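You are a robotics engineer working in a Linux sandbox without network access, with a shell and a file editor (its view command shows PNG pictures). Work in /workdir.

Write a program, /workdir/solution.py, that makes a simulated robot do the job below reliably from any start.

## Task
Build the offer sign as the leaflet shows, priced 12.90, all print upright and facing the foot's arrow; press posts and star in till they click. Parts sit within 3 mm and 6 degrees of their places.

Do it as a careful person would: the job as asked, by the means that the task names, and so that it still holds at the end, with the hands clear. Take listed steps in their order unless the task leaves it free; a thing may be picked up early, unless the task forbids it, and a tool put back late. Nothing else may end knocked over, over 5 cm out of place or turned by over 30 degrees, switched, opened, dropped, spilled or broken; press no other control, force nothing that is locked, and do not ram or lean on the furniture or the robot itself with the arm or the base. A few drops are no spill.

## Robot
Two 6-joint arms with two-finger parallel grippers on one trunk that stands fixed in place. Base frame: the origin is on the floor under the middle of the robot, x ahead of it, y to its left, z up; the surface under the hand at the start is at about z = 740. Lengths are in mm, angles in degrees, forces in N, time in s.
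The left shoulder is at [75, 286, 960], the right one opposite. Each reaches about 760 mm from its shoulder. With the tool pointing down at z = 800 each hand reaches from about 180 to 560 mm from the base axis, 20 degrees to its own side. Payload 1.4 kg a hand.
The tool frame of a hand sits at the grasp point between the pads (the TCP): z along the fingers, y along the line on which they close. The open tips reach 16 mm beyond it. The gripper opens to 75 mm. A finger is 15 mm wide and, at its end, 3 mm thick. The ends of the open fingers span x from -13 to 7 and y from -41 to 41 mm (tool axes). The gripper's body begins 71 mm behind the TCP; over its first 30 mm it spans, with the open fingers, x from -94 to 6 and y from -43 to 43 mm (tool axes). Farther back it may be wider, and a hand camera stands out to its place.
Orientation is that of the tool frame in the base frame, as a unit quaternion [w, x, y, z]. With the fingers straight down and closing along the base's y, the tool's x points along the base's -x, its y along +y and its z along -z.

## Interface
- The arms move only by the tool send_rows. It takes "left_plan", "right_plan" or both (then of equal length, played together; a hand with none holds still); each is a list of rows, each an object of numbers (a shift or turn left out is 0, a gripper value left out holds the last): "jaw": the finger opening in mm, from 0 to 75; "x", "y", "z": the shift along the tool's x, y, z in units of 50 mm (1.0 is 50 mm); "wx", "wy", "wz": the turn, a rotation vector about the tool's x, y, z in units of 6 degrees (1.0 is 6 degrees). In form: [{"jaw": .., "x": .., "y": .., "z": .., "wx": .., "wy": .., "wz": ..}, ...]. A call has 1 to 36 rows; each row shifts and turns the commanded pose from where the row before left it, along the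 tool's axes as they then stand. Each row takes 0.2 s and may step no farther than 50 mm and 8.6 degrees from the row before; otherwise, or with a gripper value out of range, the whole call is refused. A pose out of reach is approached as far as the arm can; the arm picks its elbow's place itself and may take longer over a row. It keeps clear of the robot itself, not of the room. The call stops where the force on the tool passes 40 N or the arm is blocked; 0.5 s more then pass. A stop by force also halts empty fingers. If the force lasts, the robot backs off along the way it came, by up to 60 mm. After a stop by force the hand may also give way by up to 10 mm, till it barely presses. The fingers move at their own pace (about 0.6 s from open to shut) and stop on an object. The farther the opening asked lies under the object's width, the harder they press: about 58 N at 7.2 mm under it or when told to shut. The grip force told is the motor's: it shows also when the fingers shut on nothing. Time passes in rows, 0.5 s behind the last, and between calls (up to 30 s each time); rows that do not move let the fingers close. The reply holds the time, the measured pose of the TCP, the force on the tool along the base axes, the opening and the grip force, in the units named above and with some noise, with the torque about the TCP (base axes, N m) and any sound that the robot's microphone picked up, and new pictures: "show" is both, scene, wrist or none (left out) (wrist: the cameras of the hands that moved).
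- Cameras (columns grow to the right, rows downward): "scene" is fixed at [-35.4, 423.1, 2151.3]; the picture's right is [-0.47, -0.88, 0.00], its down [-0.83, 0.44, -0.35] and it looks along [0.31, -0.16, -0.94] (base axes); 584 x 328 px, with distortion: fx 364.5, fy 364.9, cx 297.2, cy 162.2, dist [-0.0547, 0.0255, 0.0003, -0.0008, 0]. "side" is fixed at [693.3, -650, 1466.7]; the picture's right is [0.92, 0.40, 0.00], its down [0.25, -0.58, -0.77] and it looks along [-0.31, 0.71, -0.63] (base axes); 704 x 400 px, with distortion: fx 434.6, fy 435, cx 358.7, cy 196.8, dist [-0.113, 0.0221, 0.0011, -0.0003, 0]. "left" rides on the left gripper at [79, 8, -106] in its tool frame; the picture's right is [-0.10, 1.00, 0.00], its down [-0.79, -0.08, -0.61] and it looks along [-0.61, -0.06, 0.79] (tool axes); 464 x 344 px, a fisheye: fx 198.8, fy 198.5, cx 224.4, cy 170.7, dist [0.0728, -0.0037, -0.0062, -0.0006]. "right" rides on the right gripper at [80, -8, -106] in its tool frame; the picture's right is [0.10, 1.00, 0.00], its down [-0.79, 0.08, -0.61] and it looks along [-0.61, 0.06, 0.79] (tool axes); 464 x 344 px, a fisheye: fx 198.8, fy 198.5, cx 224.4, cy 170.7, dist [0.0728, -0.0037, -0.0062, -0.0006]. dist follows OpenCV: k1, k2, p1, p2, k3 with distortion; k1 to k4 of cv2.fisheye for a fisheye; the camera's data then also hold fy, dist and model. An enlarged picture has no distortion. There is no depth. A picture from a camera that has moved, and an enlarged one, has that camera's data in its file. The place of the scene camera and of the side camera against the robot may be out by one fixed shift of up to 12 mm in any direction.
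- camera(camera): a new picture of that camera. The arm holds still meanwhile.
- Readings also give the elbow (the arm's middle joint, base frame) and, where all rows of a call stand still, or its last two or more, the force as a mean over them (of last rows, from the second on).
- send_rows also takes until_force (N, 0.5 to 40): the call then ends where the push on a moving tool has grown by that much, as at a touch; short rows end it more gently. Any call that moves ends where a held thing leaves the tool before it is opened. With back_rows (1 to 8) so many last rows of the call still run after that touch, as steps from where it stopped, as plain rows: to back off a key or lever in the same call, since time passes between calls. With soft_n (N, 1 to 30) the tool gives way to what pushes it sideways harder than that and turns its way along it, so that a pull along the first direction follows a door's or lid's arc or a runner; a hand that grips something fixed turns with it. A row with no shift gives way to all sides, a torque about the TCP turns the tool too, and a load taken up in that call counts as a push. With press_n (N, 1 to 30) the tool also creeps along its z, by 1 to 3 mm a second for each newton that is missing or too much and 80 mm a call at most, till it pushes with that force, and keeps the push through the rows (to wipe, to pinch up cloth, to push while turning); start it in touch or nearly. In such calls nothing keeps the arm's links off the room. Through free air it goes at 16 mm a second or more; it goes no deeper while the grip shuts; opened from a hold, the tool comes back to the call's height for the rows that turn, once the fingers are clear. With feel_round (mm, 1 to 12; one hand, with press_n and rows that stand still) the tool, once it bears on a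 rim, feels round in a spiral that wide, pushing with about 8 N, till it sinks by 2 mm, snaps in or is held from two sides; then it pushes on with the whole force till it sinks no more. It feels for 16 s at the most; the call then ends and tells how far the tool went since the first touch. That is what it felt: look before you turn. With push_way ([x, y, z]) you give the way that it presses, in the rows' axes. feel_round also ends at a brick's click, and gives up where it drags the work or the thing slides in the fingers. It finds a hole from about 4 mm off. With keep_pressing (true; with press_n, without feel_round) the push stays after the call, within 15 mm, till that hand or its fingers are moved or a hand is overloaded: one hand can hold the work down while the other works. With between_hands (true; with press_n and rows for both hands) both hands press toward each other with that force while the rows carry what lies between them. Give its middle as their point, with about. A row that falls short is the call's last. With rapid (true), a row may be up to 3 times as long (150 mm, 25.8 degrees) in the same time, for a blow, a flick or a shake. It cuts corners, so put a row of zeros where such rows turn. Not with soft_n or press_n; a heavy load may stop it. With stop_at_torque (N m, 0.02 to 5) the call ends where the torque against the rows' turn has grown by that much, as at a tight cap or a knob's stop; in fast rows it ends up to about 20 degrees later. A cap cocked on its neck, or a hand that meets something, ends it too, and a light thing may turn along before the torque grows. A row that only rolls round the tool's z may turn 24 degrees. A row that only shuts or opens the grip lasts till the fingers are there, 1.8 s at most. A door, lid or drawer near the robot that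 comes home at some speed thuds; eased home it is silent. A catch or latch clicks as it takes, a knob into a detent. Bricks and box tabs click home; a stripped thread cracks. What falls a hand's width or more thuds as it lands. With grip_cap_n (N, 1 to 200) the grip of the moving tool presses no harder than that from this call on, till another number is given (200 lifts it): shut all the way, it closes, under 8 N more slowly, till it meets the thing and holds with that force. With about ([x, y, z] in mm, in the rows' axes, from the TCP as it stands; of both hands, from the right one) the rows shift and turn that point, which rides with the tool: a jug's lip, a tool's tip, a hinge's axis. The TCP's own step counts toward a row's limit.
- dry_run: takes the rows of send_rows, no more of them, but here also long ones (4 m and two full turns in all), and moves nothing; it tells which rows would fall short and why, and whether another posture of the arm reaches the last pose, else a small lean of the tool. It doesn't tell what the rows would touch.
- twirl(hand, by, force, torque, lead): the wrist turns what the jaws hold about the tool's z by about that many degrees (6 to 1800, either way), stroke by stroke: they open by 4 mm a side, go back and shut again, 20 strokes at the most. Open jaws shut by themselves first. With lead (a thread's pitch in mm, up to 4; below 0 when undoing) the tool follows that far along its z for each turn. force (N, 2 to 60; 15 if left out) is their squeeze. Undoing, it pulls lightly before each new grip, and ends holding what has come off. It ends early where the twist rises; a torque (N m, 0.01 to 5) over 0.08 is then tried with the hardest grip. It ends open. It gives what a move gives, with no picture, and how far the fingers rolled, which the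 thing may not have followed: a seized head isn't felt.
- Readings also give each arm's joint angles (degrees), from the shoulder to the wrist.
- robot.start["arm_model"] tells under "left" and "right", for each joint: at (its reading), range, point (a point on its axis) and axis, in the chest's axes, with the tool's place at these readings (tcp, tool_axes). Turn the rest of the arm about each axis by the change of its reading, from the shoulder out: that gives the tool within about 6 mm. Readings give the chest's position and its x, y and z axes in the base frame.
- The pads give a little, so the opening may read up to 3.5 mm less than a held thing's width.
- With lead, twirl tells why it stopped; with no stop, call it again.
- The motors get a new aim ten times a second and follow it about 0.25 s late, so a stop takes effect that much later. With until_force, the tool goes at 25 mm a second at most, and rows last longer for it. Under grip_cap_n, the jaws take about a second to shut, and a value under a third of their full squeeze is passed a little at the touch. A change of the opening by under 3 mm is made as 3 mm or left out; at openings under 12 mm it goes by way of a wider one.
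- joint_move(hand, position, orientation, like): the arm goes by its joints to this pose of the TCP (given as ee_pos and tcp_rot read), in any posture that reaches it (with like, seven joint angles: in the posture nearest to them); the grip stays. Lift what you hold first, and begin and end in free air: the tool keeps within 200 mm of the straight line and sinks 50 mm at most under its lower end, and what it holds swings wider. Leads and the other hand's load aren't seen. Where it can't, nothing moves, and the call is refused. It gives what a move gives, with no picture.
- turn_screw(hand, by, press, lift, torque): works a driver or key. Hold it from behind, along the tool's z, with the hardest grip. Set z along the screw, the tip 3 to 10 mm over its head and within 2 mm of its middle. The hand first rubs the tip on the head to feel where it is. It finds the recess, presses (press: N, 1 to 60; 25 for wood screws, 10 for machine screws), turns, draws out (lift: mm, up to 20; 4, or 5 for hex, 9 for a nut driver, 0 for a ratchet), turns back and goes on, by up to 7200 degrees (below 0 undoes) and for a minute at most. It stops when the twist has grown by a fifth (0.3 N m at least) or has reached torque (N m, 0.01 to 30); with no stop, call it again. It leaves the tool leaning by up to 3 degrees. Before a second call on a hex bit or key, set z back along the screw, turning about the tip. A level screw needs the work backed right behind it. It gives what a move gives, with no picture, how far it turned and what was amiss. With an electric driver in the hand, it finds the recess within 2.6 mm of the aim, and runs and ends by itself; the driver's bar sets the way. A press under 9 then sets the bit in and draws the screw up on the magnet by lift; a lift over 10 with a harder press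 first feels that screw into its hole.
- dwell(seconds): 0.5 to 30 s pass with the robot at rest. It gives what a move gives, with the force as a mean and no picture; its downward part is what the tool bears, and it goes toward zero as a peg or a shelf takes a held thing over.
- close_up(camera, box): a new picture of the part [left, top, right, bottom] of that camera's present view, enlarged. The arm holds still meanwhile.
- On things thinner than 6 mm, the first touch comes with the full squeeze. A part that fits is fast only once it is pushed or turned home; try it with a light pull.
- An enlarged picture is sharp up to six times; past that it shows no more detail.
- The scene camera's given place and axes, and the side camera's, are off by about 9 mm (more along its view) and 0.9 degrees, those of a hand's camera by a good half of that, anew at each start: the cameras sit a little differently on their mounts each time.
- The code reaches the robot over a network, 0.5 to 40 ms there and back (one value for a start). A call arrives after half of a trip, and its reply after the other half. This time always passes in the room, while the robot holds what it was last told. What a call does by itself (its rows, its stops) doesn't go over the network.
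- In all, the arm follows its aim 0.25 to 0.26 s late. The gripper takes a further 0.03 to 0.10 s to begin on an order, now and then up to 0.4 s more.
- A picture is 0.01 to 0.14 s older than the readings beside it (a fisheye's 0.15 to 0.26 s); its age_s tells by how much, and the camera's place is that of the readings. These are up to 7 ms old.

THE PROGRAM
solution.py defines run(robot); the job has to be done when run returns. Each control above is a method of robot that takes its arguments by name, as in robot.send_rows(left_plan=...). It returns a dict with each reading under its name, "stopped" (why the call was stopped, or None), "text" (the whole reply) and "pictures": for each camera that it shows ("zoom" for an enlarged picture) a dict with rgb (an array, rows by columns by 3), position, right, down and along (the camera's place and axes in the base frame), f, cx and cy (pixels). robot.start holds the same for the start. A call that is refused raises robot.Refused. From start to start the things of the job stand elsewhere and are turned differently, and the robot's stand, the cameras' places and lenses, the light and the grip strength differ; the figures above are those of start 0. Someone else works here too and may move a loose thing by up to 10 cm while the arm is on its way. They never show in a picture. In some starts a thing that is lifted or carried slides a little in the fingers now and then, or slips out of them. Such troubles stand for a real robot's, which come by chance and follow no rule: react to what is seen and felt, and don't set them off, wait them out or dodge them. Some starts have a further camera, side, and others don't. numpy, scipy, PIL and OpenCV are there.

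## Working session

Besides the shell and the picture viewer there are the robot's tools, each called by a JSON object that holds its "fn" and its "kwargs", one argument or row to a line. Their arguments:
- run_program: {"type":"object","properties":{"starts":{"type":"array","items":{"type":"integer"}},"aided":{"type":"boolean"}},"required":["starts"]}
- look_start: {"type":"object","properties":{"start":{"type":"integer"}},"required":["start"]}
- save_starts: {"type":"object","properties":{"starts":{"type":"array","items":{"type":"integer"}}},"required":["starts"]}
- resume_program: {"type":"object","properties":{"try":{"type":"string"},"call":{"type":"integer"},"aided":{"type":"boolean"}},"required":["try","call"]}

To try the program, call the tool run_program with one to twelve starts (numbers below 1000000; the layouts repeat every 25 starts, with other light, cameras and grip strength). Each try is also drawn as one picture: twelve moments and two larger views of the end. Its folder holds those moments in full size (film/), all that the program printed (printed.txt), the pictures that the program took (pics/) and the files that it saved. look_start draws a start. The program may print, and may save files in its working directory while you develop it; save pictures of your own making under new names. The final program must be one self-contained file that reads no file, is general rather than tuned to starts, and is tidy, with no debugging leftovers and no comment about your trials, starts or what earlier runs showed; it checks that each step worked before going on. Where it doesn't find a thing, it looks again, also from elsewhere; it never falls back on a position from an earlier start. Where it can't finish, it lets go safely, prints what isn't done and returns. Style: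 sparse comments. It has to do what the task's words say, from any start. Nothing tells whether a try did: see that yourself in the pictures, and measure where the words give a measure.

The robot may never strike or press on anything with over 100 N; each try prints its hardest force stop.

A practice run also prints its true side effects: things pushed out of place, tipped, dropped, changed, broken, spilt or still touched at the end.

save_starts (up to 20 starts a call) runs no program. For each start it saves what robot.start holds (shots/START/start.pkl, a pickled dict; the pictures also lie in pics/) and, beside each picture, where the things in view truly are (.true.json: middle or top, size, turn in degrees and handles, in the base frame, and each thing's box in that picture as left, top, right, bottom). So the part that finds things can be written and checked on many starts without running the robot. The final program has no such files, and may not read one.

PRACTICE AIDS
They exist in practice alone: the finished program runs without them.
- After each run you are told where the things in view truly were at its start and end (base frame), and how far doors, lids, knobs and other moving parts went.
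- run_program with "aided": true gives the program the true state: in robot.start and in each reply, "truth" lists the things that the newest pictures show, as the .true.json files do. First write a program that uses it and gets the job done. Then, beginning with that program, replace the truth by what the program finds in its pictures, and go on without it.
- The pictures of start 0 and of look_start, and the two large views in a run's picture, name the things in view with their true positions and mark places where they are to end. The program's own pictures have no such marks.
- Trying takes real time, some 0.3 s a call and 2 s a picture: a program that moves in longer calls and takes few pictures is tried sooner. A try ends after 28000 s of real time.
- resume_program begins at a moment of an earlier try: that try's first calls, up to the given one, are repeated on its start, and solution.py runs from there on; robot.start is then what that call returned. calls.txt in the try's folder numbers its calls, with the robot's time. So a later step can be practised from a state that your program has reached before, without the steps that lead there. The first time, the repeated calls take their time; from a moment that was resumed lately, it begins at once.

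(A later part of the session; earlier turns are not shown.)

```bash
cd /workdir && cat src/a_geom.py src/b_shapes.py src/c_fit.py
```

```text
"""Builds the offer sign with two soft arms, guided by edge models fitted to the hand cameras' pictures."""
import functools
import itertools
import re
from typing import NamedTuple

import cv2
import numpy as np
from scipy.ndimage import maximum_filter1d
from scipy.sparse.csgraph import dijkstra
from scipy.spatial import ConvexHull
from scipy.spatial.distance import cdist
from scipy.spatial.transform import Rotation


class Trouble(Exception):
    """A step did not work out."""


# ---------------------------------------------------------------- poses (mm, degrees)

DEG = np.pi / 180
EX, EY, EZ = np.eye(3)
TABLE = 740.0


def rot(v):
    return cv2.Rodrigues(np.asarray(v, float) * DEG)[0]


def rotvec(R):
    v = np.array([R[2, 1] - R[1, 2], R[0, 2] - R[2, 0], R[1, 0] - R[0, 1]]) / 2
    s, c = np.linalg.norm(v), (np.trace(R) - 1) / 2
    if s < 1e-6 and c < 0:
        return cv2.Rodrigues(np.ascontiguousarray(R))[0].ravel() / DEG
    return v * np.arctan2(s, c) / max(s, 1e-12) / DEG


def pose(p=(0, 0, 0), R=None):
    M = np.eye(4)
    M[:3, 3] = p
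    if R is not None:
        M[:3, :3] = R
    return M


def shift(x=0.0, y=0.0, z=0.0):
    return pose((x, y, z))


def turn(x=0.0, y=0.0, z=0.0, about=(0, 0, 0)):
    R = rot((x, y, z))
    return pose(about - R @ np.asarray(about, float), R)


def inv(M):
    return pose(-M[:3, :3].T @ M[:3, 3], M[:3, :3].T)


def many(make, *values):
    return np.array([make(*v) for v in itertools.product(*values)])


def spread(poses, P):
    """The points in each of the poses."""
    return P[:, :3] @ np.swapaxes(poses[..., :3, :3], -1, -2) + poses[..., None, :3, 3]


def apply(M, P):
    return np.asarray(P, float) @ M[:3, :3].T + M[:3, 3]


def step(d):
    return pose(d[:3], rot(d[3:]))


def delta(A, B):
    """B as seen from A: shift and rotation vector."""
    D = inv(A) @ B
    return np.r_[D[:3, 3], rotvec(D[:3, :3])]


def blend(A, B, t):
    return A @ step(delta(A, B) * t)


def flat(x, y, yaw, z=TABLE):
    return pose((x, y, z), rot((0, 0, yaw)))


def yaw_of(M):
    return np.arctan2(M[1, 0], M[0, 0]) / DEG


def tilt_of(M):
    return np.arccos(np.clip(M[2, 2], -1, 1)) / DEG


def wrap(a):
    return (a + 180) % 360 - 180


def norm(v):
    return float(np.linalg.norm(v))


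def cross(a, b):
    return a[..., [1, 2, 0]] * b[..., [2, 0, 1]] - a[..., [2, 0, 1]] * b[..., [1, 2, 0]]


def tool(p, yaw=0.0, pitch=0.0, roll=0.0):
    """Fingers down, the camera toward -x turned by yaw; pitch leans them away from the camera's side."""
    return pose(p, rot((0, 0, yaw)) @ rot((0, -pitch, 0)) @ rot((roll, 0, 0)) @ np.diag([-1.0, 1, -1]))


# ---------------------------------------------------------------- shapes: origin under the middle, print toward -y

def span(half, count):
    return np.linspace(-half, half, count)


class Shape:
    """Convex solids with their colours, edges to fit, boxes to keep clear of, and coloured spots to search for."""

    def __init__(self):
        self.planes, self.corners, self.colours, self.edges, self.boxes, self.spots = [], [], [], [], [], []

    def solid(self, points, colour=None):
        points = np.array(points, float)
        planes = np.unique(ConvexHull(points).equations.round(5), axis=0)
        self.planes.append(planes)
        self.corners.append(points)
        self.colours.append(colour)
        return self

    def line(self, *points, closed=False):
        points = list(points) + list(points[:1]) * closed
        self.edges += [np.array(pair, float) for pair in zip(points, points[1:])]
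        return self

    def rect(self, x0, x1, y0, y1, z):
        return self.line((x0, y0, z), (x1, y0, z), (x1, y1, z), (x0, y1, z), closed=True)

    def ring(self, x, y, z, r):
        return self.line(*[(x + r * np.cos(a), y + r * np.sin(a), z) for a in np.arange(16) * np.pi / 8], closed=True)

    def bound(self, *limits):
        limits = np.reshape(limits, (3, 2))
        self.boxes.append((limits.mean(1), np.ptp(limits, axis=1) / 2))
        return self

    def spot(self, colour, xs, ys, zs):
        self.spots += [(colour, p) for p in itertools.product(xs, ys, zs)]
        return self

    def rim(self, x, y, z):
        self.spot('table', span(x - 10, int(x / 16)), (-y, y), [z])
        return self.spot('table', (-x, x), span(y - 14, 2 + int(y / 20)), [z])

    def block(self, x0, x1, y0, y1, z0, z1, colour=None):
        return self.bound(x0, x1, y0, y1, z0, z1).solid(list(itertools.product((x0, x1), (y0, y1), (z0, z1))), colour)

    def box(self, x0, x1, y0, y1, z0, z1, colour=None, bottom=True):
        self.block(x0, x1, y0, y1, z0, z1, colour).rect(x0, x1, y0, y1, z1)
        if bottom:
            self.rect(x0, x1, y0, y1, z0)
        for x, y in itertools.product((x0, x1), (y0, y1)):
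            self.line((x, y, z0), (x, y, z1))
        return self


class Frame:
    """A pose relative to a parent."""

    def __init__(self, name, local, shape=None, parent=None):
        self.name, self.local, self.shape, self.parent = name, local, shape, parent

    @property
    def pose(self):
        return self.local if self.parent is None else self.parent.pose @ self.local

    def chain(self):
        return [self] + (self.parent.chain() if self.parent else [])

    def attach(self, parent):
        self.local = self.pose if parent is None else inv(parent.pose) @ self.pose
        self.parent = parent


SOCKET_X, SOCKET_TOP, SOCKET_FLOOR = 106.0, 34.0, 12.0
POST_TOP, PIN_TOP = 185.0, 197.0
POCKETS = (-66.4, -24.1, 24.1, 66.4)
STAR_MIDDLE = 47.0


def foot_shape():
    s = Shape().box(-129.6, 129.6, -44.8, 44.8, 0, 11.4, 'dark')
    for x in (-SOCKET_X, SOCKET_X):
        s.box(x - 17.9, x + 17.9, -14.95, 14.95, 11.4, SOCKET_TOP, 'dark').rect(x - 12.35, x + 12.35, -9.4, 9.4, SOCKET_TOP)
    s.spot('dark', span(120, 8), (-35, 0, 35), [10]).spot('yellow', (-7, 7), (-25, -30), [10]).rim(142, 57, 10)
    arrow = [(0, -42.7), (26, -19.7), (-26, -19.7)]
    return s.solid([(x, y, z) for x, y in arrow for z in (11, 11.6)], 'yellow').line(*[(x, y, 11.6) for x, y in arrow], closed=True)


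def post_shape():
    s = Shape().block(-5.8, 5.8, -3, 3, 0, POST_TOP).block(-12, 12, -9, 9, 0, 22).rect(-12, 12, -9, 9, 0)
    for y in (-1, 1):
        s.block(-12, 12, 3 * y, 9 * y, 0, POST_TOP).rect(-12, 12, 4.55 * y, 9 * y, POST_TOP)
        for x in (-12, 12):
            s.line((x, 9 * y, 0), (x, 9 * y, POST_TOP)).line((x, 3 * y, 22), (x, 3 * y, POST_TOP - 10))
    return s.block(-3.5, 3.5, -3.5, 3.5, POST_TOP, PIN_TOP - 1).spot('white', [0], (-6, 6), [182])


def cassette_shape():
    s = Shape().box(-92, 92, -9, 9, 0, 24, 'dark').box(-4.2, 4.2, -4, 4, 24, 38, 'dark', bottom=False)
    for x in (-1, 1):
        s.box(87.4 * x, 99.5 * x, -2.5, 2.5, 0, 76, 'dark')
    for x in POCKETS:
        s.rect(x - 19.65, x + 19.65, -3, 3, 24)
    return s.spot('dark', span(90, 10), [0], [20]).spot('dark', (-93, 93), [0], (40, 50, 70)).rim(114, 23, 10)


def rail_shape():
    s = Shape().box(-120, 120, -11, 11, 0, 18, 'dark').rect(-15.5, 15.5, -3.1, 3.1, 18)
    s.spot('dark', span(114, 12), (-5, 5), [10]).rim(132, 22, 10)
    return s.ring(SOCKET_X, 0, 18, 4.7).ring(-SOCKET_X, 0, 18, 4.7)


def star_shape():
    def point(k):
        r = 26 if k % 2 else 34
        return r * np.sin(k * np.pi / 12), STAR_MIDDLE + r * np.cos(k * np.pi / 12)

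    s = Shape().block(-15, 15, -2.5, 2.5, 0, STAR_MIDDLE, 'orange').bound(-32, 32, -2.5, 2.5, 20, 80)
    for corners in [range(1, 24, 2)] + [(k - 1, k, k + 1) for k in range(0, 24, 2)]:
        s.solid([(x, y, z) for x, z in map(point, corners) for y in (-2.5, 2.5)], 'orange')
    outline = [point(k) for k in range(-10, 11)] + [(15, 17), (15, 0), (-15, 0), (-15, 17)]
    for y in (-2.5, 2.5):
        s.line(*[(x, y, z) for x, z in outline[:-4]]).line(*[(x, y, z) for x, z in outline[-4:]])
    return s.spot('orange', (-20, 0, 20), [0], (32, 62))


def plate_shape(length, height, colour):
    s = Shape().box(-length / 2, length / 2, -2.5, 2.5, 0, height, colour)
    return s if colour == 'white' else s.spot(colour, span(length / 2 - 8, 2 + length // 30), [0], [height - 10])


def block_shape(length, width, height):
    s = Shape().box(-length / 2, length / 2, -width / 2, width / 2, 0, height, 'wood')
    s.spot('wood', span(length / 2 - 8, 7), span(width / 2 - 8, 4), [height])
    return s.rim(length / 2 + 14, width / 2 + 14, 10)


def leaflet_shape():
    face = [(-210, 0, 0), (210, 0, 0), (210, 148, 257), (-210, 148, 257)]
    s = Shape().solid(face + [(x, y + 1, z) for x, y, z in face], 'white').line(*face, closed=True)
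    for z in range(0, 257, 32):
        s.bound(-210, 210, 0.577 * z, 260, 0, min(z + 32, 257))
    for z in (10, 100, 180, 240):
        s.spot('white', (-200, 200) if z > 10 else span(200, 8), [0.577 * z], [z])
    s.spot('dark', (60, 100, 150, 180), [23], [40]).spot('table', span(200, 9), [-15], [0])
    return s.spot('table', (-225, 225), (0, 30), [0])


def finger_shape(side):
    """In the tool's axes, with the pad at y = 0."""
    def points(*P):
        return [(x, y * side, z) for x, y, z in P]

    a, b, c, d = (5, 0, 16), (5, 2.8, 16), (-7.3, 0, 16), (-7.3, 2.8, 16)
    kink, outer, inner, bend = (5, 7.3, -10.1), (5.5, 23.6, -50), (5, 3.2, -50), (5, 0, -10.1)
    heel, fin = (-25.9, 0, -10.1), (-45.4, 2.2, -25)
    s = Shape().solid(points(a, b, c, d, kink, bend, heel, (-25.9, 6.3, -10.1)), 'dark')
    s.solid(points(kink, bend, heel, (-25.9, 6.3, -10.1), fin, outer, inner, (-45.4, 4.2, -50), (-45.4, 21.6, -50)), 'dark')
    return s.line(*points(outer, kink, b, a, bend)).line(*points(a, c, heel, fin)).line(*points(b, d, c))


FOOT, POST, CASSETTE, RAIL, STAR = foot_shape(), post_shape(), cassette_shape(), rail_shape(), star_shape()
NAME, HEADER, TILE = plate_shape(199, 42, 'white'), plate_shape(199, 42, 'red'), plate_shape(38, 64, 'yellow')
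POST_BLOCK, SLAT_BLOCK, TILE_BLOCK = block_shape(150, 70, 34), block_shape(230, 150, 20), block_shape(210, 105, 22)
LEAFLET = leaflet_shape()
FINGERS = finger_shape(1), finger_shape(-1)
PALM = Shape().block(-60, 16, -62, 62, -95, -52, 'dark').block(-75, 0, -38, 38, -180, -95, 'dark')

# ---------------------------------------------------------------- fitting shapes to pictures

COLOURS = [None, 'dark', 'yellow', 'red', 'orange', 'white', 'wood']


def ramp(v, lo, hi):
    return np.clip((v - lo) / (hi - lo), 0, 1)


def colour_masks(rgb):
    """How much each pixel looks like each colour, judged against the teal of the table."""
    smooth = cv2.GaussianBlur(rgb.astype(np.float32), (0, 0), 0.8)
    red, green, blue = np.log(smooth + 10).transpose(2, 0, 1)
    a, b, v = red - green, blue - green, smooth.max(2)
    teal = (a < -0.11) & (a > -0.5) & (np.abs(b) < 0.15) & (v > 55)
    if teal.mean() > 0.04:
        a, b, v = a - np.median(a[teal]) - 0.22, b - np.median(b[teal]) + 0.02, v / np.median(v[teal])
    else:
        v = v / 140
    strong = ramp(-b, 0.45, 0.65)
    return {'table': ramp(-a, 0.11, 0.16) * ramp(b, -0.2, -0.12) * ramp(v, 0.35, 0.5),
            'dark': ramp(-v, -0.85, -0.68) * ramp(b, -0.25, -0.15) * np.maximum(ramp(a, -0.18, -0.12), ramp(-v, -0.5, -0.35)),
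            'yellow': strong * ramp(-a, -0.42, -0.3),
            'orange': strong * ramp(a, 0.28, 0.38) * (1 - ramp(a, 0.65, 0.8) * ramp(b, -0.9, -0.7)),
            'red': ramp(a, 0.35, 0.55) * ramp(b, -0.8, -0.6),
            'wood': ramp(a, 0.06, 0.12) * ramp(-a, -0.42, -0.32) * ramp(-b, 0.12, 0.19) * ramp(b, -0.7, -0.55),
            'white': ramp(a, -0.13, -0.06) * ramp(-a, -0.18, -0.11) * ramp(b, -0.25, -0.17) * ramp(v, 0.6, 0.8)}


class View:
    """An enlarged (pinhole) picture and the frame of the camera that took it."""

    def __init__(self, picture, camera):
        self.rgb, self.camera = np.ascontiguousarray(picture['rgb']), camera
        self.f, self.centre = picture['f'], np.array([picture['cx'], picture['cy']]) - 0.5
        self.size = np.array(self.rgb.shape[1::-1])
        smooth = cv2.GaussianBlur(self.rgb.astype(np.float32), (0, 0), 0.8)
        self.tone = 60 * np.log(smooth + 25)
        self.masks = {}

    def project(self, P):
        d = apply(inv(self.camera.pose), P)
        return d[..., :2] / np.maximum(d[..., 2:], 1e-3) * self.f + self.centre, d[..., 2]

    def rays(self, uv):
        d = np.c_[(uv - self.centre) / self.f, np.ones(len(uv))] @ self.camera.pose[:3, :3].T
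        return d / np.linalg.norm(d, axis=1)[:, None]

    def inside(self, uv, margin=2):
        return np.all((uv > margin) & (uv < self.size - 1 - margin), axis=-1)

    def mask(self, colour):
        if not self.masks:
            self.masks = colour_masks(self.rgb)
        return self.masks[colour]


def sample(image, uv):
    uv = uv.astype(np.float32)
    return cv2.remap(image, uv[..., 0], uv[..., 1], cv2.INTER_LINEAR, borderMode=cv2.BORDER_REPLICATE)


def cast(origin, rays, frames):
    """For each ray: how far it goes, and the frame's number and the colour of the solid that it meets."""
    depth, owner, colour = np.full(len(rays), np.inf), np.full(len(rays), -1), np.zeros(len(rays), int)
    for i, frame in enumerate(frames):
        M = inv(frame.pose)
        o, d = apply(M, origin), rays @ M[:3, :3].T
        for planes, corners, name in zip(frame.shape.planes, frame.shape.corners, frame.shape.colours):
            middle = corners.mean(0)
            off = middle - o
            radius2 = ((corners - middle) ** 2).sum(1).max()
            near = np.flatnonzero(off @ off - np.maximum(d @ off, 0) ** 2 < radius2)
            if not len(near):
                continue
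            slope = planes[:, :3] @ d[near].T
            t = -(planes[:, :3] @ o + planes[:, 3])[:, None] / np.where(np.abs(slope) < 1e-9, 1e-9, slope)
            enter, leave = np.where(slope < 0, t, -np.inf).max(0), np.where(slope >= 0, t, np.inf).min(0)
            hit = (enter < leave - 0.05) & (enter > 0) & (enter < depth[near])
            depth[near[hit]], owner[near[hit]], colour[near[hit]] = enter[hit], i, COLOURS.index(name)
    return depth, owner, colour


class Edges:
    """Points on the visible edges of some frames in one view, with the picture's profile across each."""

    def __init__(self, view, targets, scene, free, gap):
        self.view = view
        eye = view.camera.pose[:3, 3]
        P, D, who, axis = [], [], [], []
        for i, frame in enumerate(targets):
            ends = apply(frame.pose, frame.shape.edges)
            uv, z = view.project(ends)
            length = np.linalg.norm(ends[:, 1] - ends[:, 0], axis=1)
            pixels = np.where(z.min(1) > 20, np.linalg.norm(uv[:, 1] - uv[:, 0], axis=1), length * view.f / 80)
            count = np.where(pixels > 4, np.clip(np.maximum(pixels / gap, np.minimum(pixels / 5, 4)), 1, 300), 0).astype(int)
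            k = np.repeat(np.arange(len(ends)), count)
            t = (np.arange(len(k)) - np.repeat(np.cumsum(count) - count, count) + 0.5) / count[k]
            margin = np.minimum(0.3, 2.5 / np.maximum(pixels[k], 1))
            along = ends[k, 1] - ends[k, 0]
            P.append(ends[k, 0] + (margin + t * (1 - 2 * margin))[:, None] * along)
            D.append(along / length[k, None])
            who.append(np.full(len(k), i))
            axis.append(np.abs(along @ frame.pose[:3, :3]).argmax(1))
        P, D, who, axis = map(np.concatenate, (P, D, who, axis))
        uv, z = view.project(P)
        keep = (z > 20) & view.inside(uv, 4)
        P, D, who, axis, uv = P[keep], D[keep], who[keep], axis[keep], uv[keep]
        tangent = view.project(P + 0.1 * D)[0] - uv
        tangent /= np.linalg.norm(tangent, axis=1)[:, None] + 1e-12
        normal = tangent[:, ::-1] * [1, -1]
        rays = view.rays(np.r_[uv, uv - 2 * normal, uv + 2 * normal])
        depth, owner, colour = [a.reshape(3, -1) for a in cast(eye, rays, scene)]
        distance = np.linalg.norm(P - eye, axis=1)
        own = owner == np.array([scene.index(f) for f in targets])[who]
        keep = (depth[0] > distance - 0.7) & np.all(own[1:] | (depth[1:] > distance - 6), axis=0)
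        self.P, self.who, self.uv, self.normal, self.tangent = P[keep], who[keep], uv[keep], normal[keep], tangent[keep]
        self.sides = np.where(own[1:], colour[1:], 0)[:, keep]
        self.outside, self.axis = ~own[1:, keep], axis[keep]
        self.J = self.jacobian(targets, free)

    def jacobian(self, targets, free):
        C = self.view.camera.pose
        d = apply(inv(C), self.P)
        g = np.c_[self.normal, -(self.normal * d[:, :2]).sum(1) / d[:, 2]] * self.view.f / d[:, 2:] @ C[:3, :3].T
        J = np.zeros((len(g), 6 * len(free)))
        for k, frame in enumerate(free):
            sign = np.array([frame in t.chain() for t in targets], float)[self.who] - (frame in self.view.camera.chain())
            M = frame.pose
            J[:, 6 * k:6 * k + 6] = sign[:, None] * np.c_[g @ M[:3, :3], cross(self.P - M[:3, 3], g) @ M[:3, :3] * DEG]
        return J

    def profile(self, reach):
        """How much each pixel across each point looks like that edge (0 to 1), and the raw contrast there."""
        offsets = np.arange(-reach - 3, reach + 4)
        uv = self.uv[:, None] + offsets[None, :, None] * self.normal[:, None]
        rows = [sample(self.view.tone, uv + t * self.tangent[:, None]) for t in (-2.5, 0, 2.5)]
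        mean = sum(rows) / 3
        across = np.linalg.norm(mean[:, 4:-2] - mean[:, 2:-4], axis=2) / 2
        askew = np.linalg.norm(rows[2] - rows[0], axis=2)[:, 3:-3] / 5
        peak = (across >= maximum_filter1d(across, 3, axis=1)) & self.view.inside(uv[:, 3:-3], 1)
        contrast = np.maximum(across - 1.5 * askew, 0)
        score = peak * contrast ** 2 / (contrast ** 2 + 2.5)
        for index in np.unique(self.sides[self.sides > 0]):
            match = sample(self.view.mask(COLOURS[index]), uv)
            for side, (here, there) in enumerate([(match[:, 1:-5], match[:, 5:-1]), (match[:, 5:-1], match[:, 1:-5])]):
                rows = self.sides[side] == index
                score[rows] *= 0.25 + 0.75 * here[rows]
                rows &= self.outside[1 - side]
                score[rows] *= 1 - 0.4 * there[rows]
        return score, across


class Belief:
    """The joint uncertainty of all frames: a shift and a turn for each, in its own axes."""

    def __init__(self):
        self.frames, self.cov = [], np.zeros((0, 0))

    def slots(self, frames):
        return np.concatenate([6 * self.frames.index(f) + np.arange(6) for f in frames])

    def loosen(self, frame, sigmas, keep=1.0):
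        if frame not in self.frames:
            self.frames.append(frame)
            self.cov = np.pad(self.cov, (0, 6))
        k = self.slots([frame])
        self.cov[k] *= keep
        self.cov[:, k] *= keep
        self.cov[k, k] += np.square(sigmas)


class Fit:
    """Moves the frames, within their uncertainty, until the targets' edges lie on the pictures' edges."""

    def __init__(self, belief, jobs, scene, tries=300):
        self.belief, self.jobs, self.scene = belief, jobs, scene
        involved = [f for view, targets in jobs for t in [view.camera, *targets] for f in t.chain()]
        self.free = [f for f in belief.frames if f in involved]
        k = belief.slots(self.free)
        variance, axes = np.linalg.eigh(belief.cov[np.ix_(k, k)])
        sigma, axes = np.sqrt(variance[variance > 1e-6]), axes[:, variance > 1e-6]
        self.root, self.gain = axes * sigma, belief.cov[:, k] @ axes / sigma
        self.means, self.state = [f.local for f in belief.frames], np.zeros(len(sigma))
        if tries:
            self.search(tries)
        for width in (2.5, 1.5, 1.0):
            self.refine(width)

    def collect(self, gap):
        self.sets = [Edges(view, targets, self.scene, self.free, gap) for view, targets in self.jobs]
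        self.targets = [targets[i] for e, (_, targets) in zip(self.sets, self.jobs) for i in e.who]
        return np.concatenate([e.J for e in self.sets]) @ self.root

    def profiles(self, reach):
        return [np.concatenate(a) for a in zip(*[e.profile(reach) for e in self.sets if len(e.P)])]

    def move(self, state):
        self.state = state
        for frame, mean, d in zip(self.belief.frames, self.means, (self.gain @ state).reshape(-1, 6)):
            frame.local = mean @ step(d)

    def undo(self):
        self.move(0 * self.state)

    def accept(self):
        self.belief.cov = self.belief.cov - self.gain @ (np.eye(len(self.state)) - self.cov) @ self.gain.T

    def search(self, tries):
        J = self.collect(13)
        if len(J) < 6:
            return
        effect, axes = np.linalg.eigh(J.T @ J)
        axes = axes[:, effect >= min(1.0, effect[-1])]
        J = (J @ axes).astype(np.float32)
        reach = int(np.clip(3 * np.percentile(np.linalg.norm(J, axis=1), 85) + 4, 8, 90))
        score = self.profiles(reach)[0]
        x = np.arange(-reach, reach + 1, dtype=np.float32)
        H = np.random.default_rng(0).normal(size=(tries, J.shape[1])) * np.linspace(0, 1.7, tries)[:, None] ** 0.5

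        def cells():
            return np.arange(len(J)) * len(x) + np.clip(np.rint(H.astype(np.float32) @ J.T), -reach, reach).astype(int) + reach

        for width, share in ((reach / 6, 1), (reach / 10, 1), (3, 0.3), (2, 0.3), (1.3, 1)):
            width = max(width, 1.3)
            kernel = np.exp(-0.5 * ((x[:, None] - x) / width) ** 2)
            mass = (score @ kernel).astype(np.float32)
            pull = (((score * x) @ kernel - mass * x) / (mass + 0.3)).astype(np.float32).ravel()
            gain = np.linalg.inv(J.T @ J * (0.125 / width ** 2) + np.eye(J.shape[1]))
            for _ in range(5):
                H = H + (pull[cells()] @ J * (0.25 / width ** 2) - H) @ gain
            merit = np.minimum(mass, 1).ravel()[cells()].sum(1) - 0.7 * (H * H).sum(1)
            H = H[np.argsort(-merit)[:max(1, int(len(H) * share))]]
        self.move(axes @ H[0])

    def refine(self, width, reach=7):
        J = self.collect(8)
        self.cov, self.weights = np.eye(len(self.state)), np.zeros(len(J))
        if not len(J):
            return
        score, across = self.profiles(reach)
        left, right = np.roll(across, 1, axis=1), np.roll(across, -1, axis=1)
        x = np.arange(-reach, reach + 1) + np.clip((right - left) / (2 * (2 * across - left - right) + 1e-9), -0.5, 0.5)
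        rows, d = np.arange(len(J)), np.zeros(J.shape[1])
        for _ in range(6):
            miss = x - (J @ d)[:, None]
            likely = score * np.exp(-0.5 * (miss / width) ** 2)
            best = likely.argmax(1)
            self.weights = likely[rows, best]
            weighted = J.T * self.weights * 0.5
            self.cov = np.linalg.inv(weighted @ J + np.eye(len(d)))
            d = d + self.cov @ (weighted @ miss[rows, best] - self.state - d)
        self.move(self.state + d)

    def support(self, *frames):
        """The share of these frames' edge points that the pictures bear out; next to none if few are in view."""
        w = self.weights[np.array([t in frames for t in self.targets], bool)]
        return float(w.sum() / (len(w) + 4))

    def weakest(self, frame):
        """The same for the frame's edges along each of its axes, the least; a thing slid along one axis still fits that one."""
        mine, axis = np.array([t is frame for t in self.targets], bool), np.concatenate([e.axis for e in self.sets])
        groups = [self.weights[mine & (axis == k)] for k in range(3)]
        return min([self.support(frame)] + [(w.sum() + 4) / (len(w) + 4) for w in groups])
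```

```bash
cd /workdir && cat src/d_find.py src/e_arm.py
```

```text
# ---------------------------------------------------------------- finding things on the table

CELL = 4.0
GRID = np.stack(np.meshgrid(np.arange(0, 1100, CELL), np.arange(-720, 840, CELL), indexing='ij'), axis=-1)
RIM = 65


def inset(outline, P):
    """How far inside a convex outline points lie."""
    return -(P[..., :2] @ outline[:, :2].T + outline[:, 2]).max(-1)


class Plan:
    """Pictures redrawn as maps of the table: at a given height, from -1 (not that colour) to 1, or 0 if unseen."""

    def __init__(self, views, hands):
        self.views, self.layers, self.clear = views, {}, []
        for view in views:
            uv = np.stack(np.meshgrid(*[np.arange(0, n, 4) for n in view.size]), axis=-1)
            free = np.isinf(cast(view.camera.pose[:3, 3], view.rays(uv.reshape(-1, 2)), hands)[0])
            free = cv2.erode(free.reshape(uv.shape[:2]).astype(np.float32), np.ones((5, 5)))
            self.clear.append(cv2.resize(free, tuple(view.size.tolist())))

    def layer(self, colour, height):
        if (colour, height) not in self.layers:
            total, seen = 0, 0
            for view, clear in zip(self.views, self.clear):
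                uv, depth = view.project(np.dstack([GRID, np.full(GRID.shape[:2], TABLE + height)]))
                uv = np.clip(uv, -9, 999)
                weight = (view.inside(uv) & (depth > 20)) * sample(clear, uv)
                total, seen = total + weight * (2 * sample(view.mask(colour), uv) - 1), seen + weight
            self.layers[colour, height] = cv2.GaussianBlur((total / np.maximum(seen, 1)).astype(np.float32), (0, 0), 0.7)
        return self.layers[colour, height]

    def table(self):
        """The outline of as much of the table as is in view."""
        teal = cv2.erode((self.layer('table', 0) > 0.5).astype(np.uint8), np.ones((3, 3)))
        count, labels, stats, _ = cv2.connectedComponentsWithStats(teal)
        areas = stats[1:, cv2.CC_STAT_AREA]
        if count < 2 or areas.max() < 400:
            raise Trouble('the table is not in view')
        hull = ConvexHull(GRID[np.isin(labels, 1 + np.flatnonzero(areas > 0.2 * areas.max()))]).equations
        return hull - [0, 0, CELL]

    def candidates(self, family, others, within=None):
        """The best poses, clear of other things, for a thing and the parts that stand in it; with their scores."""
        spots = [(colour, apply(inv(family[0].pose) @ f.pose, p)) for f in family for colour, p in f.shape.spots]
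        colours = [colour for colour, _ in spots]
        weights = np.array([colours.count(c) ** -0.5 for c in colours])
        layers = [self.layer(c, round(p[2] / 10) * 10) * np.float32(w) for (c, p), w in zip(spots, weights / weights.sum())]
        places, yaws = GRID[RIM // 2:-RIM // 2, RIM // 2:-RIM // 2], np.arange(0, 360, 4)
        rows, columns = places.shape[:2]
        layers, scores = [np.pad(layer, RIM) for layer in layers], np.zeros((len(yaws), rows, columns), np.float32)
        for score, yaw in zip(scores, yaws):
            offsets = np.rint(apply(turn(z=yaw), [p for _, p in spots])[:, :2] / CELL).astype(int) + RIM + RIM // 2
            for layer, (i, j) in zip(layers, offsets):
                score += layer[i:i + rows, j:j + columns]
        scores[:, inset(self.table(), places) < 5] = -1
        for other in others:
            scores[:, np.all(np.abs(apply(inv(other.pose), np.dstack([places, np.full((rows, columns), TABLE)]))
                                    - other.shape.boxes[0][0])[..., :2] < other.shape.boxes[0][1][:2] + 6, axis=2)] = -1
        if within:
            scores[:, np.linalg.norm(places - family[0].pose[:2, 3], axis=2) > within] = -1
        found = []
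        for _ in range(4):
            k, i, j = np.unravel_index(scores.argmax(), scores.shape)
            found.append((float(scores[k, i, j]), flat(*places[i, j], yaws[k])))
            scores[np.abs(wrap(yaws - yaws[k])) < 40, max(i - 15, 0):i + 15, max(j - 15, 0):j + 15] = -1
        return found

    def find(self, family, others, within=None):
        """The candidate that colours and fitted edges bear out best, or None."""
        thing, before, best = family[0], family[0].local, (0.9, None)
        found = self.candidates(family, others, within)
        for score, thing.local in found:
            if score > max(found[0][0] - 0.4, 0.25):
                belief = Belief()
                belief.loosen(thing, (5, 5, 0, 0, 0, 2.5))
                rating = score + Fit(belief, [(view, family) for view in self.views], family, 150).support(*family)
                if rating > best[0]:
                    best = rating, thing.local
        thing.local = before
        return best[1]


# how dark a tile is, on a grid of 4 mm from its top left
FIGURES = {'0': '0045300 0674740 1820480 2810391 3810391 2810391 1830581 0575841 0145311',
           '1': '0026300 0589500 0419500 0008500 0007500 0007500 0007500 1558752 1344442',
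           '2': '0145400 0763770 1410380 0000770 0016820 0177100 1771000 3986662 2444442',
           '5': '0455550 0974440 0940000 0856620 1653571 0000273 1310272 1664661 0144310',
           '7': '0554451 0444581 0000560 0003810 0008500 0039200 0068000 1186000 1143100',
           '9': '0156400 1874850 3910490 3810381 1643561 0143361 0210460 1554630 0244200'}


def read_figure(view, face):
    """The figure printed on a tile at this pose, or None."""
    x, z = np.meshgrid(np.arange(-15.5, 16), np.arange(57.5, 18, -1))
    dark = -sample(view.tone[..., 0], view.project(apply(face, np.dstack([x, 0 * x - 2.5, z])))[0])
    patches = [dark[i:i + 36, j:j + 28].reshape(9, 4, 7, 4).mean((1, 3)).ravel() for i in range(5) for j in range(5)]
    glyphs = [[int(c) for c in glyph.replace(' ', '')] for glyph in FIGURES.values()]
    match = np.corrcoef(glyphs, patches)[:len(glyphs), len(glyphs):].max(1)
    return list(FIGURES)[match.argmax()] if match.max() > 0.88 and np.ptp(dark) > 15 else None
# ---------------------------------------------------------------- the arms

LINKS = [((0, 0, 0), 2), ((20, 0, 0), 1), ((0, 0, 264), 1), ((-60, 0, 245), 1), ((0, 0, 74), 0), ((0, 0, 0), 2)]
GRASP_POINT = shift(44, 0, 166.5)
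LOW, HIGH = np.array([-100, -70, 24, -85, -84, -115]), np.array([100, 110, 160, 85, 84, 115])
STIFFNESS = np.array([80, 80, 80, 10, 10, 10]) * DEG
FRICTION = np.array([0.3, 0.75, 0.45, 0.5, 0.5, 0.35])
GIVE = np.array([0.08, 0.09, 0.05, 0.06, 0.06, 0.06])  # the share of a joint's strain that the motor does not read
JOINT_DOUBT = (0.5, 1.0, 1.0, 2.5, 1.6, 3.0)
PLAY = np.array([1.0, 1.0, 1.0, 0.3, 0.3, 0.25])


def spin(axis, angles):
    M = np.tile(np.eye(4), np.shape(angles) + (1, 1))
    i, j = (axis + 1) % 3, (axis + 2) % 3
    M[..., i, i] = M[..., j, j] = np.cos(angles * DEG)
    M[..., j, i], M[..., i, j] = np.sin(angles * DEG), -np.sin(angles * DEG)
    return M


def forward(base, q):
    """The poses of the six links and of the tool, for one posture or many."""
    poses = [base]
    for k, (offset, axis) in enumerate(LINKS):
        poses.append(poses[-1] @ shift(*offset) @ spin(axis, q[..., k]))
    return poses[1:] + [poses[-1] @ GRASP_POINT]


def inverse(base, G):
    """The posture for one tool pose or many; out of reach, the elbow comes out below its range."""
    W = inv(base) @ G @ inv(GRASP_POINT)
    heading = np.arctan2(W[..., 1, 3], W[..., 0, 3]) / DEG
    W = spin(2, -heading) @ W
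    lean = np.arctan2(W[..., 0, 2], W[..., 2, 2]) % (2 * np.pi)
    out, up = W[..., 0, 3] - 20 - 74 * np.sin(lean), W[..., 2, 3] - 74 * np.cos(lean)
    upper, lower = 264, np.hypot(60, 245)
    bend = np.arccos(np.clip((out ** 2 + up ** 2 - upper ** 2 - lower ** 2) / (2 * upper * lower), -1, 1))
    shoulder = np.arctan2(out, up) - np.arctan2(lower * np.sin(bend), upper + lower * np.cos(bend))
    elbow = bend + np.arctan2(60, 245)
    wrist = lean - shoulder - elbow, -np.arcsin(W[..., 1, 2]), np.arctan2(W[..., 1, 0], W[..., 1, 1])
    return np.stack([heading * DEG, shoulder, elbow, *wrist], axis=-1) / DEG


def sag(q):
    """How far the joints give under the arm's weight beyond what the motors read."""
    a = q * DEG
    lean = a[..., 1:4].sum(-1)
    return np.stack([0 * lean, 0.65 * np.sin(a[..., 1]), 0 * lean, 0.85 * np.sin(lean),
                     0.3 * np.sin(a[..., 4]) * np.cos(lean), 0 * lean], axis=-1)


def room(q):
    """Degrees left to the nearest joint limit."""
    return np.minimum(q - LOW, HIGH - q).min(-1)


def beads(a, b, radius, gap=None):
    count = int(np.ceil(norm(np.subtract(b, a)) / (gap or radius))) + 1
    return np.c_[np.linspace(a, b, count), np.full(count, radius)]


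@functools.lru_cache(64)
def hand_beads(opening):
    """Balls that fill the hand, in the tool's axes."""
    rows = [(14, -8, 1.8), (8, -12, 2.2), (1, -17, 2.8), (-7, -24, 3.5), (-16, -32, 5), (-27, -44, 7.5), (-40, -66, 10.5), (-54, -92, 13)]
    balls = [beads((-44, 0, -105), (-44, 0, -165), 31), beads((-82, 0, -100), (-82, 0, -115), 17),
             beads((0, 0, -118), (75, 0, -118), 9, 14), [(88, 4, -118, 19), (88, -4, -118, 19)]]
    for side in (1, -1):
        for z, back, r in rows:
            y = side * (opening / 2 + r + np.clip(-z / 9 - 1, 0, 3))
            balls.append(beads((5.5 - r, y, z), (back + r, y, z), r, max(1.5 * r, 5.5)))
        for y in np.linspace(6, max(opening / 2 + 10, 28), 3):
            balls.append(beads((-9, side * y, -77), (-79, side * y, -77), 17, 24))
    return np.concatenate(balls)


LINK_BEADS = {1: beads((0, 0, 130), (0, 0, 264), 42), 2: beads((-45, 0, 20), (-60, 0, 245), 42),
              3: np.array([(0, 0, 30, 45), (-45, 0, 45, 36), (-50, 0, 74, 38)], float)}


@functools.cache
def part_beads(shape):
    balls = []
    for middle, half in shape.boxes:
        r = min(half.min(), 12)
        axes = [np.linspace(r - h, h - r, int(np.ceil((h - r) / 7)) + 1) for h in half]
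        balls += [(*(middle + p), r) for p in itertools.product(*axes)]
    return np.array(balls)


def read_pose(reply, side):
    w, x, y, z = reply[side + '_tcp_rot']
    return pose(reply[side + '_ee_pos'], Rotation.from_quat([x, y, z, w]).as_matrix())


def camera_pose(picture):
    axes = np.array([picture['right'], picture['down'], picture['along']], float).T
    return pose(picture['position'], Rotation.from_matrix(axes).as_matrix())


class Arm:
    """One arm: its readings, the chain of frames that tells where the hand truly is, and its motion."""

    def __init__(self, cell, side):
        self.cell, self.side, self.held, self.weight = cell, side, None, 0.0
        start, belief = cell.robot.start, cell.belief
        chest = pose(start['chest position'], np.array(start['chest axes'], float).T)
        self.base = chest @ shift(*start['arm_model'][side]['point'][0][:2])
        self.root, self.joints = Frame('root', self.base), []
        belief.loosen(self.root, (11, 5, 5, 0, 0, 0))
        for (offset, axis), doubt in zip(LINKS, JOINT_DOUBT):
            self.joints.append(Frame('joint', shift(*offset), parent=([self.root] + self.joints)[-1]))
            belief.loosen(self.joints[-1], np.eye(6)[3 + axis] * doubt)
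        self.hand = Frame('hand', GRASP_POINT, PALM, self.joints[-1])
        self.fingers = [Frame('finger', np.eye(4), shape, self.hand) for shape in FINGERS]
        self.aim = read_pose(start, side)
        self.lens = start['pictures'][side]
        self.camera = Frame(side, inv(self.aim) @ camera_pose(self.lens), parent=self.hand)
        belief.loosen(self.camera, (4, 4, 4, 0.4, 0.4, 0.4))
        self.q, self.angles, self.bias, self.lost = np.zeros(6), np.zeros(6), np.zeros(6), True
        self.read(start)

    def read(self, reply):
        self.reading = read_pose(reply, self.side)
        self.opening, self.force = reply[self.side + '_gripper_width'], np.array(reply[self.side + '_ft_force'])
        q = inverse(self.base, self.reading)
        travel = max(np.abs(q - self.q).max() - 0.25, 0)
        self.q = q
        angles = q + sag(q) - (0 if self.lost else GIVE * (self.lead() - self.bias))
        for joint, (_, axis), change in zip(self.joints, LINKS, angles - self.angles):
            joint.local = joint.local @ spin(axis, change)
        self.angles = angles
        keep = np.exp(-travel / 20)
        self.hand.local = blend(GRASP_POINT, self.hand.local, keep)
        self.cell.belief.loosen(self.hand, PLAY * np.sqrt(1 - keep ** 2), keep)
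        for finger, side in zip(self.fingers, (1, -1)):
            finger.local = shift(y=side * self.opening / 2)

    def offsets(self):
        return np.array([rotvec(joint.local[:3, :3] @ spin(axis, -angle)[:3, :3])[axis]
                         for joint, (_, axis), angle in zip(self.joints, LINKS, self.q + sag(self.q))])

    def links(self, q):
        poses = forward(self.root.local, q + sag(q) + self.offsets())
        return poses[:6] + [poses[5] @ self.hand.local]

    def posture(self, G):
        """The readings at which the hand truly lies at G."""
        q = inverse(self.root.local, G @ inv(self.hand.local) @ GRASP_POINT) - self.offsets()
        return q - sag(q)

    def balls(self, q, opening=None, load=None):
        """Middles and radii of balls that fill the arm, and a load (shape, pose in the hand), in each posture."""
        groups = {**LINK_BEADS, 6: hand_beads(self.opening if opening is None else opening)}
        if load:
            balls = part_beads(load[0])
            groups[6] = np.r_[groups[6], np.c_[apply(load[1], balls[:, :3]), balls[:, 3]]]
        links = self.links(np.atleast_2d(q))
        middles = [spread(links[k], balls) for k, balls in groups.items()]
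        return np.concatenate(middles, axis=1).astype(np.float32), np.concatenate([b[:, 3] for b in groups.values()])

    def load(self):
        return (self.held.shape, self.held.local) if self.held else None

    def lead(self):
        return inverse(self.base, self.aim) - self.q

    def strain(self, force, point, torque=(0, 0, 0), q=None):
        """How far the aim must lead each joint for the hand to exert a force at a point."""
        links = self.links(self.q if q is None else q)
        return np.stack([(M[..., :3, axis] * (cross(point - M[..., :3, 3], np.asarray(force, float)) / 1000 + torque)).sum(-1)
                         for M, (_, axis) in zip(links, LINKS)], axis=-1) / STIFFNESS

    def hang(self, q):
        """How far the aim must lead for the arm and its load to rest in a posture."""
        if not self.weight:
            return self.bias
        middle = spread(self.links(q)[-1] @ self.held.local, self.held.shape.boxes[0][0][None])[..., 0, :]
        return self.bias + self.strain(self.weight * EZ, middle, q=q)

    def resync(self):
        """Rows go on from the commanded pose; a joint move to where the hand is makes that pose known."""
        self.aim = forward(self.base, np.clip(self.q + self.hang(self.q), LOW - 2, HIGH + 2))[-1]
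        x, y, z, w = Rotation.from_matrix(self.aim[:3, :3]).as_quat()
        try:
            self.cell.call('joint_move', hand=self.side, position=self.aim[:3, 3].tolist(), orientation=[w, x, y, z])
        except self.cell.robot.Refused:
            self.aim = self.reading
        self.lost = False

    def send(self, aims, jaw=None):
        """Plays joint aims, one to a row."""
        if self.lost:
            self.resync()
        rows, units = [], np.array([50, 50, 50, 6, 6, 6])
        for goal in forward(self.base, np.clip(aims, LOW - [0, 0, 2.5, 2.5, 2.5, 2.5], HIGH + 2.5))[-1]:
            d = delta(self.aim, goal)
            for left in range(int(max(norm(d[:3]) / 48, norm(d[3:]) / 8.3)) + 1, 0, -1):
                d = np.round(delta(self.aim, goal) / left / units, 3)
                rows.append(dict(zip(('x', 'y', 'z', 'wx', 'wy', 'wz'), d.tolist())))
                self.aim = self.aim @ step(d * units)
        if jaw is not None:
            rows[0]['jaw'] = float(jaw)
        for k in range(0, len(rows), 36):
            reply = self.cell.call('send_rows', **{self.side + '_plan': rows[k:k + 36]})
            short = max(map(float, re.findall(r'short by ([\d.]+) mm', reply['text'])), default=0)
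            self.lost = bool(reply['stopped']) or short > 0
            if reply['stopped'] or short > 15 or 'the other arm' in reply['text']:
                raise Trouble(f"the {self.side} arm was stopped: {reply['stopped'] or 'out of reach'}")

    def hold(self, rows=1, jaw=None):
        self.send([self.q + self.lead()] * rows, jaw)

    def play(self, points, strains=0, rest=1, jaw=None):
        """Goes through joint readings, one to a row; the aim leads by the joints' friction and by these strains."""
        leads = [np.clip(self.lead() - self.hang(self.q), -FRICTION, FRICTION)]
        for change in np.diff(points, axis=0, prepend=[self.q]):
            leads.append(np.clip(leads[-1] + 3 * change, -FRICTION, FRICTION))
        aims = list(points + self.hang(points) + leads[1:] + strains)
        self.send(aims + aims[-1:] * rest, jaw)
        return leads[-1]

    def follow(self, path, speed=32.0, rest=1, jaw=None, free=True):
        """Goes through joint readings, easing in and out; in free air it learns how far the joints hang."""
        Q = np.vstack([self.q, path])
        Q = np.concatenate([np.linspace(a, b, 2 + int(np.abs(b - a).max()))[k > 0:] for k, (a, b) in enumerate(zip(Q, Q[1:]))])
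        tips = forward(self.base, Q)[-1][:, :3, 3]
        lengths = np.maximum(np.linalg.norm(np.diff(tips, axis=0), axis=1), 5 * np.abs(np.diff(Q, axis=0)).max(1))
        way = np.r_[0, np.cumsum(lengths + 1e-6)]
        count = int(way[-1] / speed + np.sqrt(way[-1] / 12)) + 1
        pace = np.minimum(np.minimum(np.arange(count) + 1, count - np.arange(count)), 4)
        points = np.stack([np.interp(np.cumsum(pace) / pace.sum() * way[-1], way, Q[:, k]) for k in range(6)], axis=1)
        lead = self.play(points, 0, rest, jaw)
        moved = free * (np.abs(lead) > 0.99 * FRICTION) & (np.abs(Q[-1] - Q[0]) > 1.5)
        self.bias = np.clip(self.bias + np.clip(0.5 * (Q[-1] - self.q), -1, 1) * moved, -4, 4)

    def bear(self, strain, rows=3, rest=1):
        """Brings the aim's lead to this strain, from where the joints now stand."""
        aims = list(np.linspace(self.q + self.lead(), self.q + self.hang(self.q) + strain, rows + 1)[1:])
        self.send(aims + aims[-1:] * rest)

    def relax(self):
        self.bear(0, 2 + int(np.abs(self.lead()).max() / 4))
        self.bear(0, 1)
```

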